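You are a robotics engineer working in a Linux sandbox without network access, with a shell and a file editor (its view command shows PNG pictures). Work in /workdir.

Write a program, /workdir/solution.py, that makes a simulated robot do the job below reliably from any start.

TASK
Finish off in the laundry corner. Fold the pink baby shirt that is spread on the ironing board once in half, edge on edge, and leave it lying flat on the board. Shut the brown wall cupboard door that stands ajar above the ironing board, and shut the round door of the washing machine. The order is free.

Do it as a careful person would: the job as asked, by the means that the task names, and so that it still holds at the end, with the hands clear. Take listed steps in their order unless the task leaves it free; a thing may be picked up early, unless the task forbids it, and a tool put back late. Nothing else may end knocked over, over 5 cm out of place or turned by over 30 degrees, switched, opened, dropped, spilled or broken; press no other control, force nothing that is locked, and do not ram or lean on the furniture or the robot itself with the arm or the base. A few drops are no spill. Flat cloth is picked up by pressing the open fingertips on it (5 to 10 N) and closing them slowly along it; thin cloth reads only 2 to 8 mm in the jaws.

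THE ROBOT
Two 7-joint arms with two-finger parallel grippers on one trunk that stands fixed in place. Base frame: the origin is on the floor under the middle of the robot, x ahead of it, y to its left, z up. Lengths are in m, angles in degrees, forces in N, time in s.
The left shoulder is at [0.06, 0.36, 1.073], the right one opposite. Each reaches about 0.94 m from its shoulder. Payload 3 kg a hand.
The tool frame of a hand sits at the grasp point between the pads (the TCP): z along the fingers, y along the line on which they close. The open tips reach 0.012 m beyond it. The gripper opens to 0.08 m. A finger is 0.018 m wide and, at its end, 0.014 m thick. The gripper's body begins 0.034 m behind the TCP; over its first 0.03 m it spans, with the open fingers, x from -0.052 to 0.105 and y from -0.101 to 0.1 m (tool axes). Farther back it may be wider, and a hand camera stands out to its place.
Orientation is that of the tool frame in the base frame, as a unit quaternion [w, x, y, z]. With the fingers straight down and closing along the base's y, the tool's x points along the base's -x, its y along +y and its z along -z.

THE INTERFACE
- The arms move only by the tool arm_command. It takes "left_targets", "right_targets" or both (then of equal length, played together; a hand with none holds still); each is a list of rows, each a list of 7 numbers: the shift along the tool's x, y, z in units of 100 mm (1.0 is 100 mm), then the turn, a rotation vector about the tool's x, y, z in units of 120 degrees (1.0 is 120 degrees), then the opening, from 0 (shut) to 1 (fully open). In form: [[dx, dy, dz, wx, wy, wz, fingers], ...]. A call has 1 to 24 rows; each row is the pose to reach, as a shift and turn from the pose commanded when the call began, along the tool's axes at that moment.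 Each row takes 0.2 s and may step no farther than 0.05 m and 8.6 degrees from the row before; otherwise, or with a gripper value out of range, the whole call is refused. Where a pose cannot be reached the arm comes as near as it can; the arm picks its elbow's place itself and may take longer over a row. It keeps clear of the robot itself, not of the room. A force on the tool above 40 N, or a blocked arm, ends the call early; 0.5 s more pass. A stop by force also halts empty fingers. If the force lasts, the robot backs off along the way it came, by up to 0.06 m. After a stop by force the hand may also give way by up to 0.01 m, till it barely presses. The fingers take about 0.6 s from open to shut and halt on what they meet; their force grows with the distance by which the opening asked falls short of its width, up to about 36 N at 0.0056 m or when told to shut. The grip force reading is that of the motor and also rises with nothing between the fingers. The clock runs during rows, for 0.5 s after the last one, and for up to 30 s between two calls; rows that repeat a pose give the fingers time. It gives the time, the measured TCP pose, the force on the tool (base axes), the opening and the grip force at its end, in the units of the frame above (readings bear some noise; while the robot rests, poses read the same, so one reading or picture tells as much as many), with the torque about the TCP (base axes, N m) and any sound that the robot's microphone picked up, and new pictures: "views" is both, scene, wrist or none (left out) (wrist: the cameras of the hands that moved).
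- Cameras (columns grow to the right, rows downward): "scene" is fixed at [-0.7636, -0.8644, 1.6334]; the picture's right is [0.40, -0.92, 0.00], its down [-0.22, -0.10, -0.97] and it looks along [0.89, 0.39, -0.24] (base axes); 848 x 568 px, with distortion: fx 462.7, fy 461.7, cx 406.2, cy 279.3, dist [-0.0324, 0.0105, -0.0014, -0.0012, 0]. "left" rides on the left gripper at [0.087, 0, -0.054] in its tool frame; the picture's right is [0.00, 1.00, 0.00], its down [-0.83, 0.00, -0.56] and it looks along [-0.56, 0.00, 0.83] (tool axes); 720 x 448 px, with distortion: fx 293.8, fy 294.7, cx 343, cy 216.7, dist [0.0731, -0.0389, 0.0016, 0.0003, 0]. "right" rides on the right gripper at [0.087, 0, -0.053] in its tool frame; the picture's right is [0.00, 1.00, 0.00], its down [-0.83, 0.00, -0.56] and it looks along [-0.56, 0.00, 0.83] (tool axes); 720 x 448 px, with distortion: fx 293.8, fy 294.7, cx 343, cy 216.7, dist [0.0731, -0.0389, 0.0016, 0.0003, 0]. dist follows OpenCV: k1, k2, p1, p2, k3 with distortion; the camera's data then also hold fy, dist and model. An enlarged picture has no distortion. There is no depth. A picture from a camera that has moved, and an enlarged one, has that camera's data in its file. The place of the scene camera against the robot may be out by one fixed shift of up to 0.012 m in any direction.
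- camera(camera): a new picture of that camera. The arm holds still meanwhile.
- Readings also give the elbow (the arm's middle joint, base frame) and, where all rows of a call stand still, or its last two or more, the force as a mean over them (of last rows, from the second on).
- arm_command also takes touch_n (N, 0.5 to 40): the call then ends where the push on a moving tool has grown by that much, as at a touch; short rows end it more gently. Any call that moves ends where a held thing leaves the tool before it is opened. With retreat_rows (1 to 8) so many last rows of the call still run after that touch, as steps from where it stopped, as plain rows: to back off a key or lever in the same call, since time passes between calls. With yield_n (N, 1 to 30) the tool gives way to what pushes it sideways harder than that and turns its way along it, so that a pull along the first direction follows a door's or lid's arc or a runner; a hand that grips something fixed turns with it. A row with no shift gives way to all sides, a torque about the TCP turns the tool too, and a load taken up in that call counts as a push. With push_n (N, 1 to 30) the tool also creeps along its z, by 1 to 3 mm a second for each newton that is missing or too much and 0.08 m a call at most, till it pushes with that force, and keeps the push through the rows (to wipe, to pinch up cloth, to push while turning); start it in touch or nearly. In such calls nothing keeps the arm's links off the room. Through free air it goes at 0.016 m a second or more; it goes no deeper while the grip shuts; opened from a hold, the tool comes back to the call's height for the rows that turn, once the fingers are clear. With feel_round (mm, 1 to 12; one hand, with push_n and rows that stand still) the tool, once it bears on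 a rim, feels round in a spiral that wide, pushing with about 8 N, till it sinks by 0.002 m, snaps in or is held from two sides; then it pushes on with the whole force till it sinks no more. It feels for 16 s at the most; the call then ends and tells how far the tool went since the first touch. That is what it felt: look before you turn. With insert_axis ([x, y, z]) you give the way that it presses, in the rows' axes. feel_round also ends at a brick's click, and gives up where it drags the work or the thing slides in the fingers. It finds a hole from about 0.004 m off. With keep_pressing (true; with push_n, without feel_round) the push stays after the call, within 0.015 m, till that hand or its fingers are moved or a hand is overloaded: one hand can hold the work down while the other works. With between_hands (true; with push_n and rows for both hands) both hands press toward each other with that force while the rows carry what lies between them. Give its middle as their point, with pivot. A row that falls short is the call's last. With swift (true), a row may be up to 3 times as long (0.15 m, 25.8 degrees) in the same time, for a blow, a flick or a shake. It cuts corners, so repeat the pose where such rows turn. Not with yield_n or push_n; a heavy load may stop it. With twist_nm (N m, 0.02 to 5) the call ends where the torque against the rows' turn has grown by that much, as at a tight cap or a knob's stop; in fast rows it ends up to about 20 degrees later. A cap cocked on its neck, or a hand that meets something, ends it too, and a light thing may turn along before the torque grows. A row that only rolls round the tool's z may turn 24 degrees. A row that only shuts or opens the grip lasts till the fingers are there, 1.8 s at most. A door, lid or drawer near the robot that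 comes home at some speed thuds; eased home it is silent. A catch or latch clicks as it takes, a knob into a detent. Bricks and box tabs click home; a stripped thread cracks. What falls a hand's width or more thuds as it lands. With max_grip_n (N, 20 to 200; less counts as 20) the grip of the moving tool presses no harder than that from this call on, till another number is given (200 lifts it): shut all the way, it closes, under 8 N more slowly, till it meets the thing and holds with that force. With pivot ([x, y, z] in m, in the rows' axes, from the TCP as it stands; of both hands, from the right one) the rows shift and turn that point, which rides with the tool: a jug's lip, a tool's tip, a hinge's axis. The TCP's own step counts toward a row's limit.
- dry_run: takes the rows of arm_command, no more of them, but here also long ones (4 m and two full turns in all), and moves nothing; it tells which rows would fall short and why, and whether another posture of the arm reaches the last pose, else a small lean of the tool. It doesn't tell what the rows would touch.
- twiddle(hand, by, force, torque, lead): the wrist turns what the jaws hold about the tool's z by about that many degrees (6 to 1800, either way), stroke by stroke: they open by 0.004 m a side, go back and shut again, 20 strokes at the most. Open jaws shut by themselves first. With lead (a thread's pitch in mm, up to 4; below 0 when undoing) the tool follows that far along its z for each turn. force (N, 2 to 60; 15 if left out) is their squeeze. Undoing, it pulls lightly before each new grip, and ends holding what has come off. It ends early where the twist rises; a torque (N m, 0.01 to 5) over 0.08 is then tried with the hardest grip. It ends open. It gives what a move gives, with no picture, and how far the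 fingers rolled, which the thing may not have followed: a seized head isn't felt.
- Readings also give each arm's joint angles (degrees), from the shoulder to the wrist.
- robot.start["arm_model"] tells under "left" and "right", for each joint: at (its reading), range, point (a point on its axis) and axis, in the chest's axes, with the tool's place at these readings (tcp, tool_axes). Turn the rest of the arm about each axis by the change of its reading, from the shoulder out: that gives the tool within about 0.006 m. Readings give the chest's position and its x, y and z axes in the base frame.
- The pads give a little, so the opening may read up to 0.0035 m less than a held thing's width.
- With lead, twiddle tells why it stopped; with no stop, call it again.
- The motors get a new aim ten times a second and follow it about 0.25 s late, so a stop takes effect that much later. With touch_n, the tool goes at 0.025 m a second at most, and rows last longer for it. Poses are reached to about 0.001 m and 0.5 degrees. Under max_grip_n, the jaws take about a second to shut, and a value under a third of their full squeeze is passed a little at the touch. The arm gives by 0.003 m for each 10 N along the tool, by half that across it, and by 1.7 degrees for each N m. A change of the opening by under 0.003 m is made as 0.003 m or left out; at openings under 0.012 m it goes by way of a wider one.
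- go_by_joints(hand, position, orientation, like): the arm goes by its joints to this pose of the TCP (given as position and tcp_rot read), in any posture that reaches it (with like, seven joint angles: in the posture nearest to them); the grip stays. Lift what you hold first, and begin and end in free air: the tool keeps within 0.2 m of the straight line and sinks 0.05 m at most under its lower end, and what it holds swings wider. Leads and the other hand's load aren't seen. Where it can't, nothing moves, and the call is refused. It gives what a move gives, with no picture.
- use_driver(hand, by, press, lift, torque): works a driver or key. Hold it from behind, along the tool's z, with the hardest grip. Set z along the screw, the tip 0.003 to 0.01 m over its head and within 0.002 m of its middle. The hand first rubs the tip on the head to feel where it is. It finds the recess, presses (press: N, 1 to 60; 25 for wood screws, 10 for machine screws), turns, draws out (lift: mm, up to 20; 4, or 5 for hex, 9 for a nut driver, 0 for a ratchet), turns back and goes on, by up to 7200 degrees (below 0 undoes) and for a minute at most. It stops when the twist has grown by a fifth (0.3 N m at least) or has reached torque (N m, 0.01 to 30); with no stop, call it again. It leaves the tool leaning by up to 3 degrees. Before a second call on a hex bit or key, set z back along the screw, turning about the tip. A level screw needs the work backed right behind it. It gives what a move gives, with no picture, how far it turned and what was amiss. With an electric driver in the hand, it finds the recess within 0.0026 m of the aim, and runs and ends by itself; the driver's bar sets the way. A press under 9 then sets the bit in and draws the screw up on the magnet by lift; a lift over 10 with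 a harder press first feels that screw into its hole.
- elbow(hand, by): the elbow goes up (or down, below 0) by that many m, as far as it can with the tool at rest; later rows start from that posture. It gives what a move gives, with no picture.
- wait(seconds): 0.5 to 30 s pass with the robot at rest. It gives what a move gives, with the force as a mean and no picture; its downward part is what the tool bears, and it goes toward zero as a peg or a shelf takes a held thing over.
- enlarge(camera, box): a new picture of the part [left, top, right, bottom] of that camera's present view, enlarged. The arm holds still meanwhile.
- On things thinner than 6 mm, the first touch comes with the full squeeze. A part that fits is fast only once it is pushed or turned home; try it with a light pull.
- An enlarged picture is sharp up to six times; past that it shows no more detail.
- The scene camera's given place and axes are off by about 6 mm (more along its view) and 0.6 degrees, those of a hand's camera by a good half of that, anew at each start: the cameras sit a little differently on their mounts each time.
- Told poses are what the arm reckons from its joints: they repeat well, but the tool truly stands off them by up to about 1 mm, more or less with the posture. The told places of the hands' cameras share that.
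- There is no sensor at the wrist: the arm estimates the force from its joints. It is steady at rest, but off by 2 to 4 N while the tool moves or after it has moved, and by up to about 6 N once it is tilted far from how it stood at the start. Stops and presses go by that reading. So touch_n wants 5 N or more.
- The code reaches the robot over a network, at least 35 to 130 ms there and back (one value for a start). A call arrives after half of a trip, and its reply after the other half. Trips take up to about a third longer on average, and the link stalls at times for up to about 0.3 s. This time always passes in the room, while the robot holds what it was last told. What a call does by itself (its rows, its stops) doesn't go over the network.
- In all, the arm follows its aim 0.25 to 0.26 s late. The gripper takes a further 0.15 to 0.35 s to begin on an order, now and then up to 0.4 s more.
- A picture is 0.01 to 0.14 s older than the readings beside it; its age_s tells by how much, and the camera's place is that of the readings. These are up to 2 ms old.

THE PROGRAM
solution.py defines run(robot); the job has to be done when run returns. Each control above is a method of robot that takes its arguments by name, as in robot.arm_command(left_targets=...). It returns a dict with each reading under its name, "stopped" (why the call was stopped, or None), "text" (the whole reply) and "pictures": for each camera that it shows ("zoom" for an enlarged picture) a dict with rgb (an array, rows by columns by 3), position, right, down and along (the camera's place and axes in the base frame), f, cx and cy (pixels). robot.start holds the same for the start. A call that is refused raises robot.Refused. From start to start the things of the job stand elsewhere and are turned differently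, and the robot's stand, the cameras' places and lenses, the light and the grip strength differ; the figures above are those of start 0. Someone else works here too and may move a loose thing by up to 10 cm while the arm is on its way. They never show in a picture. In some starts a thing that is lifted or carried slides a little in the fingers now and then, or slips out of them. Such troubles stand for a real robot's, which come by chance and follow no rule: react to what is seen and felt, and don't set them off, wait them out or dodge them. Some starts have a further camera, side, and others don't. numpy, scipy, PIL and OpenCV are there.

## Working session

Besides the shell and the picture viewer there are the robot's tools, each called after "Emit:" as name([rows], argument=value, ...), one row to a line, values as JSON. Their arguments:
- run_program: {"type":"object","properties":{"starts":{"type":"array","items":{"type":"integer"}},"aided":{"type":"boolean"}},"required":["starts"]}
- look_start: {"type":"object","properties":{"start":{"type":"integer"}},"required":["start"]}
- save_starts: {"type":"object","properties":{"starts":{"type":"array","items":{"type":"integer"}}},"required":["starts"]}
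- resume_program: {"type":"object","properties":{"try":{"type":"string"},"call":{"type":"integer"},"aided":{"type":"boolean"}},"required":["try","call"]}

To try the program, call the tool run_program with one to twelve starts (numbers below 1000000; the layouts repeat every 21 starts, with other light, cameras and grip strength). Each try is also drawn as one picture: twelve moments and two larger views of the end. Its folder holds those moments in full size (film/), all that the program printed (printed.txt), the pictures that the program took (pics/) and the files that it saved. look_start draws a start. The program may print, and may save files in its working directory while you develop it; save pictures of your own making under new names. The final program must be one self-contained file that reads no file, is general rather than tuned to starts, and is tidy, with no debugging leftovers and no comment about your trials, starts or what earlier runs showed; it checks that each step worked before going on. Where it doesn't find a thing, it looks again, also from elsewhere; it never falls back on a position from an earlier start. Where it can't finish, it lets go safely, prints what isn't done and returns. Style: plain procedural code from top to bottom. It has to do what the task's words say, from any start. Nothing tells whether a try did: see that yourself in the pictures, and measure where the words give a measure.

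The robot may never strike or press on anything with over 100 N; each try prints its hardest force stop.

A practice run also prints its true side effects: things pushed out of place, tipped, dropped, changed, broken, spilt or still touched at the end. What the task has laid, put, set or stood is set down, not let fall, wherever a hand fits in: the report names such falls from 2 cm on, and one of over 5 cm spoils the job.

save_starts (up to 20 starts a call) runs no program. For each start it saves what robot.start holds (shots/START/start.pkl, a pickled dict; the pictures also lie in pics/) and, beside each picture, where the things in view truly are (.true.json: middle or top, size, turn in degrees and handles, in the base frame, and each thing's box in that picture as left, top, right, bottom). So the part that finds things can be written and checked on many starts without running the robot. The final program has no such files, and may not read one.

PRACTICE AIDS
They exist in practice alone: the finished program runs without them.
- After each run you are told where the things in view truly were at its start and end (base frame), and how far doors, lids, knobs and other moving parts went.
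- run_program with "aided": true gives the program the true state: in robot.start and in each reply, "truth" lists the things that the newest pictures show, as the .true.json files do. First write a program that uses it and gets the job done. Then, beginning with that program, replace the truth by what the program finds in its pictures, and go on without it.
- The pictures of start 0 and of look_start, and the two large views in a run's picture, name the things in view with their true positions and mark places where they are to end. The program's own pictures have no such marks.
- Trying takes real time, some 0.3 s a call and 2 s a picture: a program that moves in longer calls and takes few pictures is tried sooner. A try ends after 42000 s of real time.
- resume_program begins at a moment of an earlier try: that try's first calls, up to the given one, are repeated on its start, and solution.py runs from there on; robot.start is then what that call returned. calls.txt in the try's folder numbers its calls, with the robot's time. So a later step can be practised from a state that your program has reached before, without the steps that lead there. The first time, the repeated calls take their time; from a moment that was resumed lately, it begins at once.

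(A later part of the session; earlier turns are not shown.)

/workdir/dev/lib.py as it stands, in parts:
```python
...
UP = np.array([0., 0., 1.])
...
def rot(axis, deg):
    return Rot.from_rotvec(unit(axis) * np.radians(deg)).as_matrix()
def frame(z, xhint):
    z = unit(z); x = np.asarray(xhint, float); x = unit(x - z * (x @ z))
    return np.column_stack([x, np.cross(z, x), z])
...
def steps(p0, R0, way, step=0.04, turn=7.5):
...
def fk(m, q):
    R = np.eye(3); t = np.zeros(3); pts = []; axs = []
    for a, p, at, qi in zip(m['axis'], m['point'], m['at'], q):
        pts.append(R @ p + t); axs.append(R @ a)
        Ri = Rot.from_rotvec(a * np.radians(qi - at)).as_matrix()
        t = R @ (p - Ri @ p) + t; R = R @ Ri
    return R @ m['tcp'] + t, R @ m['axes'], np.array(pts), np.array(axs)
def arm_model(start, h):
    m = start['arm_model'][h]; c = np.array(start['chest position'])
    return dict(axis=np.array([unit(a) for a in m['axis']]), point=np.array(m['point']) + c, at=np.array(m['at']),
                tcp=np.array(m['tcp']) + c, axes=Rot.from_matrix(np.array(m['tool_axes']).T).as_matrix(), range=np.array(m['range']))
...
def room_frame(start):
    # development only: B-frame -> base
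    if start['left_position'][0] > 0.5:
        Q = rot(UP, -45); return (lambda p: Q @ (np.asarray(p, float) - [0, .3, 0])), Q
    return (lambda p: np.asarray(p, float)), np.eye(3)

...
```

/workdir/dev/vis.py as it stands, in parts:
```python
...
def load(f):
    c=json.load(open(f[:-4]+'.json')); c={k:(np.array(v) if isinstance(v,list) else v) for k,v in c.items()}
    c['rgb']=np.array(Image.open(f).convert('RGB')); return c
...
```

View /workdir/view/a.png

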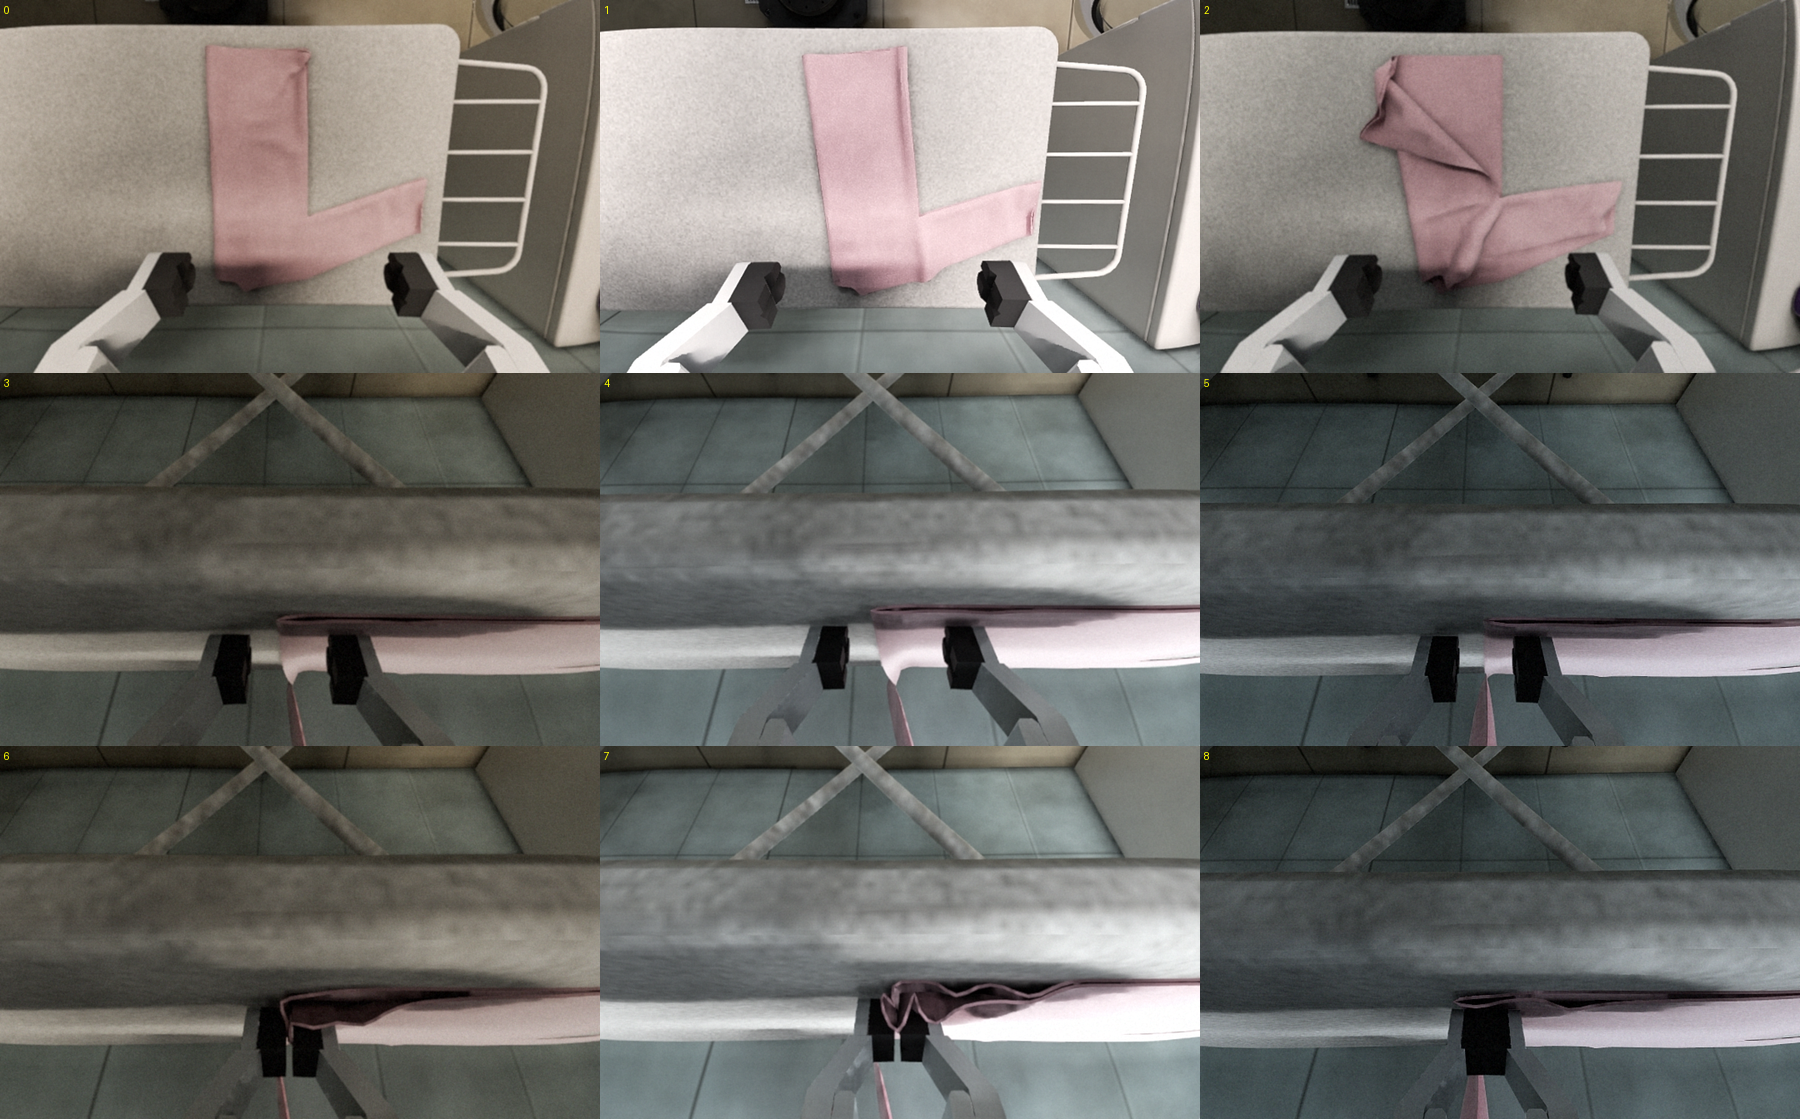

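```bash
cd /workdir
cat > dev/kin.py <<'E'
import numpy as np
from scipy.spatial.transform import Rotation as Rot
def bfk(m,q):
    q=np.atleast_2d(q); n=len(q)
    R=np.tile(np.eye(3),(n,1,1)); t=np.zeros((n,3)); pts=[]; axs=[]
    for j in range(7):
        a,p=m['axis'][j],m['point'][j]
        pts.append(R@p+t); axs.append(R@a)
        K=np.cross(np.eye(3),a); th=np.radians(q[:,j]-m['at'][j])[:,None,None]
        R=R@(np.eye(3)+np.sin(th)*K+(1-np.cos(th))*(K@K))
        t=pts[-1]-R@p
    return R@m['tcp']+t,R@m['axes'],np.stack(pts,1),np.stack(axs,1)
def bik(m,p,R,q,n=25):
    q=np.array(q,float); lo,hi=m['range'].T
    for _ in range(n):
        pp,RR,pts,axs=bfk(m,q)
        e=np.hstack([p-pp,0.3*Rot.from_matrix(R@RR.transpose(0,2,1)).as_rotvec()])
        J=np.concatenate([np.cross(axs,pp[:,None]-pts),0.3*axs],2)
        dq=np.degrees(J@np.linalg.solve(J.transpose(0,2,1)@J+4e-4*np.eye(6),e[...,None]))[...,0]
        q=np.clip(q+dq*np.minimum(1,15/(np.abs(dq).max(1,keepdims=True)+1e-9)),lo+2,hi-2)
    return q,np.linalg.norm(e,axis=1)
def spheres(m,q):
    p,R,pts,axs=bfk(m,q); out=[]; rad=[]
    def add(c,r): out.append(c); rad.append(r)
    for dz in(-.3,-.2,-.1): add(pts[:,1]+[0,0,dz],.085)
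    for s in(-.07,0,.07): add(pts[:,1]+s*axs[:,1],.065)
    for k in(.3,.6,.9): add(pts[:,1]+k*(pts[:,2]-pts[:,1]),.07)
    for s in(-.06,.06): add(pts[:,3]+s*axs[:,3],.065)
    d=axs[:,4]*np.sign(np.sum(axs[:,4]*(pts[:,4]-pts[:,3]),1))[:,None]
    for k in(.3,.22,.14,.07): add(pts[:,4]-k*d,.065)
    for s in(-.06,0,.06): add(pts[:,4]+s*axs[:,5],.055)
    for loc,r in(((0,0,-.25),.05),((0,0,-.19),.05),((0,0,-.13),.05),((0,-.068,-.07),.036),((0,0,-.07),.036),((0,.068,-.07),.036),((.087,0,-.06),.026)):
        add(p+R@np.array(loc),r)
    return np.stack(out,1),np.array(rad)
E
cat > dev/plan1.py <<'E'
import pickle,sys,itertools
sys.path.insert(0,'dev')
from lib import *; from kin import *
def tool(tx,ty=0,yaw=0): return rot([1,0,0],ty)@rot([0,1,0],-tx)@rot(UP,yaw)@frame([0,0,-1],[-1,0,0])
# check mimicry on stand B logs
s=pickle.load(open('shots/3/start.pkl','rb'))
for h,way,ref in(('right',[([.573,-.36,1.156],tool(0)),([.538,.074,.896],tool(28)),([.5395,.2014,1.003],tool(28)),([.5415,.3178,.9015],tool(33))],[50.8,59.2,14.8,58.3,-51.2,55.1,84.1]),
                 ('left',[([.452,.36,1.156],tool(0)),([.732,-.078,.895],tool(10)),([.7328,.2,1.16],tool(10,-15)),([.7322,.47,.9036],tool(10,-25))],[-20.9,33.4,7.6,98.8,30.8,48.4,-33.2])):
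    m=arm_model(s,h); q=m['at'][None]; p0,R0=fk(m,m['at'])[:2]
    for p,R in steps(p0,R0,[(np.array(p),R) for p,R in way]): q,e=bik(m,p[None],R[None],q,5)
    print(np.round(q,1),ref,e)
s=pickle.load(open('shots/0/start.pkl','rb')); W,Q=room_frame(s)
M={h:arm_model(s,h) for h in('left','right')}
def solve(h,p,Rs):
    m=M[h]; n=len(Rs); q=np.tile(m['at'],(n,1)); p0,R0=fk(m,m['at'])[:2]; Rs=Q@np.array(Rs); p=W(p)
    rv=Rot.from_matrix(R0.T@Rs).as_rotvec()
    # turn the way the last joint allows
    for k in np.linspace(0,1,13)[1:]:
        q,e=bik(m,np.tile(p0+(p-p0)*k,(n,1)),R0@Rot.from_rotvec(rv*k).as_matrix(),q,4 if k<1 else 15)
    return q,e
def env(C,r):
    B=C@Q+[0,.3,0]
    d=np.maximum(np.abs(B-[.6775,0,.86])-[.1825,.507,.02],0); board=np.linalg.norm(d,axis=-1)-r
    d=np.maximum(np.abs(B-[.8,.5,1.8])-[.18,1,.29],0); cup=np.linalg.norm(d,axis=-1)-r
    wall=.93-B[...,0]-r
    return board.min(1),np.minimum(cup,wall).min(1)
for name,pc,pm in (('pinch',(.725,.463,.895),(.535,.31,.895)),('pinch up',(.725,.31,1.05),(.535,.31,.895)),('pinch s-.1',(.725,.363,.895),(.535,.21,.895)),
     *[(f'down s={sh}',(.725,.09+sh,1.05),(.535,.09+sh,.905)) for sh in(0,.04,.08,.12)],*[(f'top s={sh}',(.725,.2+sh,1.16),(.535,.2+sh,1.005)) for sh in(0,.08)],
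     ('shifted .08',(.725,.543,.9),(.535,.39,.9))):
    lean=(0,) if name.startswith('pinch') else(-30,-15,0,15,30)
    cc=list(itertools.product((-15,0,15),(0,) if name in('pinch','pinch s-.1') else(-30,-15,0,15,30),(0,)))
    mc=list(itertools.product((10,20,30,38,45),lean,(0,-179,179)))
    qc,ec=solve('right',pc,[tool(*c) for c in cc]); qm,em=solve('left',pm,[tool(*c) for c in mc])
    Cc,r=spheres(M['right'],qc); Cm,_=spheres(M['left'],qm)
    D=(np.linalg.norm(Cc[:,None,:,None]-Cm[None,:,None,:],axis=-1)-r[:,None]-r[None]).min((2,3))
    bc,wc=env(Cc,r); bm,wm=env(Cm,r)
    ok=(ec<1e-3)[:,None]&(em<1e-3)[None]&(bm>0.003)[None]&(wc>.02)[:,None]&(bc>0.003)[:,None]
    sc=np.where(ok,D,-1); print(name)
    seen=set()
    for k in np.argsort(-sc.ravel())[:400]:
        i,j=np.unravel_index(k,sc.shape)
        if sc[i,j]>-1 and j not in seen and len(seen)<4:
            seen.add(j); print('   ',cc[i],mc[j],f'D={D[i,j]:.3f} board {bm[j]:.3f} wall {wc[i]:.3f}',np.round(qm[j]),np.round(qc[i]))
E
python3 dev/plan1.py
```

```text
[[ 50.2  59.2  15.7  58.5 -52.1  55.1  84.5]] [50.8, 59.2, 14.8, 58.3, -51.2, 55.1, 84.1] [1.5618896e-06]
[[-24.6  33.7  12.   99.1  27.5  47.4 -31.3]] [-20.9, 33.4, 7.6, 98.8, 30.8, 48.4, -33.2] [2.06089975e-08]
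pinch
    (-15, 0, 0) (30, 0, 0) D=0.101 board 0.040 wall 0.090 [ 50.  49.  21.  82. -52.  30.  56.] [ -3.  23.  -3. 113.  13.  57.  31.]
    (-15, 0, 0) (38, 0, 0) D=0.097 board 0.034 wall 0.090 [ 51.  48.  18.  84. -67.  24.  71.] [ -3.  23.  -3. 113.  13.  57.  31.]
    (-15, 0, 0) (45, 0, 0) D=0.086 board 0.029 wall 0.090 [ 51.  48.  18.  85. -85.  22.  87.] [ -3.  23.  -3. 113.  13.  57.  31.]
    (-15, 0, 0) (20, 0, 0) D=0.081 board 0.045 wall 0.090 [ 50.  52.  24.  75. -39.  42.  43.] [ -3.  23.  -3. 113.  13.  57.  31.]
pinch up
    (0, 30, 0) (30, 0, 0) D=0.119 board 0.040 wall 0.137 [ 50.  49.  21.  82. -52.  30.  56.] [  1. -15. -25. 141.  31.  45.   1.]
    (15, 30, 0) (38, 0, 0) D=0.110 board 0.034 wall 0.170 [ 51.  48.  18.  84. -67.  24.  71.] [  5. -21. -24. 151.  29.  23.   5.]
    (-15, 30, 0) (20, 0, 0) D=0.103 board 0.045 wall 0.090 [ 50.  52.  24.  75. -39.  42.  43.] [ -1.  -7. -27. 131.  33.  66.  -3.]
    (15, 30, 0) (45, 0, 0) D=0.096 board 0.029 wall 0.170 [ 51.  48.  18.  85. -85.  22.  87.] [  5. -21. -24. 151.  29.  23.   5.]
pinch s-.1
    (-15, 0, 0) (30, 0, 0) D=0.032 board 0.040 wall 0.090 [ 57.  59.  26.  65. -55.  41.  59.] [ -6.  15.  -8. 125.  12.  54.  22.]
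    (0, 0, 0) (38, 0, 0) D=0.029 board 0.034 wall 0.133 [ 57.  58.  25.  70. -68.  35.  71.] [ -8.  10.  -5. 136.   1.  35.  32.]
    (-15, 0, 0) (20, 0, 0) D=0.026 board 0.045 wall 0.090 [ 59.  63.  27.  55. -42.  52.  46.] [ -6.  15.  -8. 125.  12.  54.  22.]
    (-15, 0, 0) (45, 0, 0) D=0.010 board 0.029 wall 0.090 [ 55.  57.  26.  72. -83.  33.  83.] [ -6.  15.  -8. 125.  12.  54.  22.]
down s=0
    (15, 30, 0) (20, -30, 0) D=-0.013 board 0.012 wall 0.187 [ 69.  77.  26.  34. -13.  39.  36.] [ -5. -36. -48. 153.   7.  39.  -7.]
    (15, -15, 0) (30, -30, 0) D=-0.036 board 0.007 wall 0.173 [ 68.  70.  21.  50. -22.  22.  49.] [-24. -27. -17. 152. -34.  45.  26.]
    (-15, 15, 0) (45, -15, 0) D=-0.037 board 0.020 wall 0.090 [ 67.  72.  26.  47. -70.  30.  80.] [ -9. -13. -39. 131.   6.  75.  -6.]
    (15, -15, 0) (38, -15, 0) D=-0.044 board 0.025 wall 0.173 [ 69.  73.  25.  43. -55.  33.  66.] [-24. -27. -17. 152. -34.  45.  26.]
down s=0.04
    (15, 30, 0) (10, -30, 0) D=0.037 board 0.015 wall 0.187 [65. 76. 28. 33. -5. 51. 27.] [ -4. -34. -44. 155.  11.  35.  -4.]
    (0, 30, 0) (20, -30, 0) D=0.014 board 0.012 wall 0.153 [ 62.  66.  26.  55. -10.  30.  34.] [ -3. -25. -44. 144.  16.  56.  -9.]
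    (0, 30, 0) (20, -15, 0) D=0.000 board 0.035 wall 0.153 [ 66.  72.  27.  39. -29.  48.  42.] [ -3. -25. -44. 144.  16.  56.  -9.]
    (15, -15, 0) (38, -15, 0) D=-0.000 board 0.025 wall 0.169 [ 64.  64.  22.  58. -55.  27.  70.] [-23. -25. -12. 150. -32.  46.  30.]
down s=0.08
    (15, 30, 0) (10, -30, 0) D=0.062 board 0.015 wall 0.187 [57. 66. 28. 53. -2. 43. 24.] [ -2. -32. -39. 155.  15.  32.  -2.]
    (0, 30, 0) (10, -15, 0) D=0.040 board 0.038 wall 0.152 [ 65.  75.  27.  31. -19.  61.  32.] [ -2. -23. -40. 144.  19.  53.  -7.]
    (15, 30, 0) (38, -15, 0) D=0.039 board 0.025 wall 0.187 [ 61.  58.  18.  68. -54.  21.  71.] [ -2. -32. -39. 155.  15.  32.  -2.]
    (15, 30, 0) (20, -30, 0) D=0.036 board 0.012 wall 0.187 [57. 61. 26. 66. -6. 26. 30.] [ -2. -32. -39. 155.  15.  32.  -2.]
down s=0.12
    (0, 30, 0) (10, -30, 0) D=0.085 board 0.015 wall 0.148 [52. 60. 28. 63.  1. 39. 20.] [ -1. -22. -35. 144.  23.  50.  -5.]
    (15, 30, 0) (38, -15, 0) D=0.068 board 0.025 wall 0.187 [ 60.  54.  14.  76. -51.  16.  70.] [  0. -29. -35. 155.  19.  29.   0.]
    (0, 30, 0) (10, -15, 0) D=0.066 board 0.038 wall 0.148 [ 57.  64.  27.  53. -18.  52.  32.] [ -1. -22. -35. 144.  23.  50.  -5.]
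    (15, 30, 0) (20, -30, 0) D=0.062 board 0.012 wall 0.187 [53. 56. 26. 74. -2. 23. 24.] [  0. -29. -35. 155.  19.  29.   0.]
top s=0
    (0, 15, 0) (10, -30, 0) D=0.096 board 0.115 wall 0.059 [53. 55. 30. 59. -1. 49. 25.] [-10. -25. -23. 131.   5.  69.  12.]
    (-15, 30, 0) (10, -15, 0) D=0.087 board 0.138 wall 0.062 [ 59.  61.  30.  42. -19.  65.  33.] [ -5. -17. -35. 122.  22.  84.  -1.]
    (-15, 30, 0) (20, -30, 0) D=0.067 board 0.112 wall 0.062 [52. 50. 29. 71. -5. 32. 30.] [ -5. -17. -35. 122.  22.  84.  -1.]
    (-15, 30, 0) (20, -15, 0) D=0.058 board 0.135 wall 0.062 [ 55.  53.  30.  62. -26.  47.  40.] [ -5. -17. -35. 122.  22.  84.  -1.]
top s=0.08
    (-15, 15, 0) (10, -30, 0) D=0.129 board 0.115 wall 0.048 [44. 47. 29. 72.  5. 46. 16.] [ -7. -11. -20. 117.  15.  84.  14.]
    (-15, 30, 0) (20, -30, 0) D=0.123 board 0.112 wall 0.061 [44. 42. 29. 83.  4. 29. 19.] [ -3. -14. -27. 122.  26.  80.   5.]
    (0, 30, 0) (45, -15, 0) D=0.120 board 0.098 wall 0.083 [ 53.  39.  14.  88. -58.  11.  75.] [ -4. -24. -24. 133.  22.  61.   9.]
    (-15, 30, 0) (20, -15, 0) D=0.109 board 0.135 wall 0.061 [ 47.  44.  28.  77. -19.  40.  34.] [ -3. -14. -27. 122.  26.  80.   5.]
shifted .08
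    (-15, -15, 0) (45, -15, 0) D=0.139 board 0.015 wall 0.090 [ 63.  44.  -7. 101. -21. -12.  44.] [-1. 37.  3. 88. -1. 76. 49.]
    (-15, 0, 0) (45, 0, 0) D=0.129 board 0.034 wall 0.090 [ 51.  43.   6.  91. -83.  11.  88.] [ -1.  30.   0. 100.  12.  61.  37.]
    (-15, 0, 0) (38, -15, 0) D=0.124 board 0.020 wall 0.090 [ 52.  43.   7.  99. -20.  -2.  36.] [ -1.  30.   0. 100.  12.  61.  37.]
    (-15, 0, 0) (45, 15, 0) D=0.118 board 0.015 wall 0.090 [ 42.  45.  24.  91. -93.  32.  80.] [ -1.  30.   0. 100.  12.  61.  37.]
```

```bash
cd /workdir; cat >> dev/vis.py <<'E'
def ray(c,uv):
    K=np.array([[c['f'],0,c['cx']],[0,c.get('fy',c['f']),c['cy']],[0,0,1.]])
    n=cv2.undistortPoints(np.array(uv,float).reshape(-1,1,2),K,np.array(c.get('dist',np.zeros(5)),float))[:,0]
    return n[:,:1]*c['right']+n[:,1:]*c['down']+c['along']
def onz(c,uv,z):
    d=ray(c,uv); return c['position']+d*((z-c['position'][2])/d[:,2:])
def onx(c,uv,x):
    d=ray(c,uv); return c['position']+d*((x-c['position'][0])/d[:,:1])
E
python3 - <<'E'
import sys; sys.path.insert(0,'/workdir/dev')
from vis import *
np.set_printoptions(precision=3,suppress=True)
c=load('/workdir/shots/3/pics/000_scene.png')
f=lambda L:np.array(L)/2+[100,0]
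print('plate, mast',onz(c,f([(640,795),(765,940),(1100,705),(948,790)]),0.74))
print('washer top',onz(c,f([(115,868),(462,722),(375,590),(100,675)]),0.85))
print('washer foot',onz(c,f([(255,1093),(498,960)]),0.0))
print('cupboard',onx(c,f([(0,415),(487,330),(500,330),(810,280),(262,372)]),0.64))
print('handles',onx(c,f([(215,258),(238,348),(259,253),(278,340)]),0.60))
print('wall floor',onz(c,f([(500,775),(0,1005)]),0.0))
E
```

```text
plate, mast [[ 0.15   0.501  0.74 ]
 [-0.199  0.496  0.74 ]
 [-0.197 -0.498  0.74 ]
 [-0.163 -0.009  0.74 ]]
washer top [[0.394 1.341 0.85 ]
 [0.406 0.746 0.85 ]
 [0.94  0.75  0.85 ]
 [0.938 1.34  0.85 ]]
washer foot [[0.419 1.337 0.   ]
 [0.411 0.746 0.   ]]
cupboard [[ 0.64   1.262  1.509]
 [ 0.64   0.523  1.517]
 [ 0.64   0.498  1.513]
 [ 0.64  -0.289  1.516]
 [ 0.64   0.914  1.508]]
handles [[0.6   0.942 1.689]
 [0.6   0.943 1.561]
 [0.6   0.883 1.69 ]
 [0.6   0.885 1.564]]
wall floor [[0.97  0.477 0.   ]
 [0.95  1.833 0.   ]]
```

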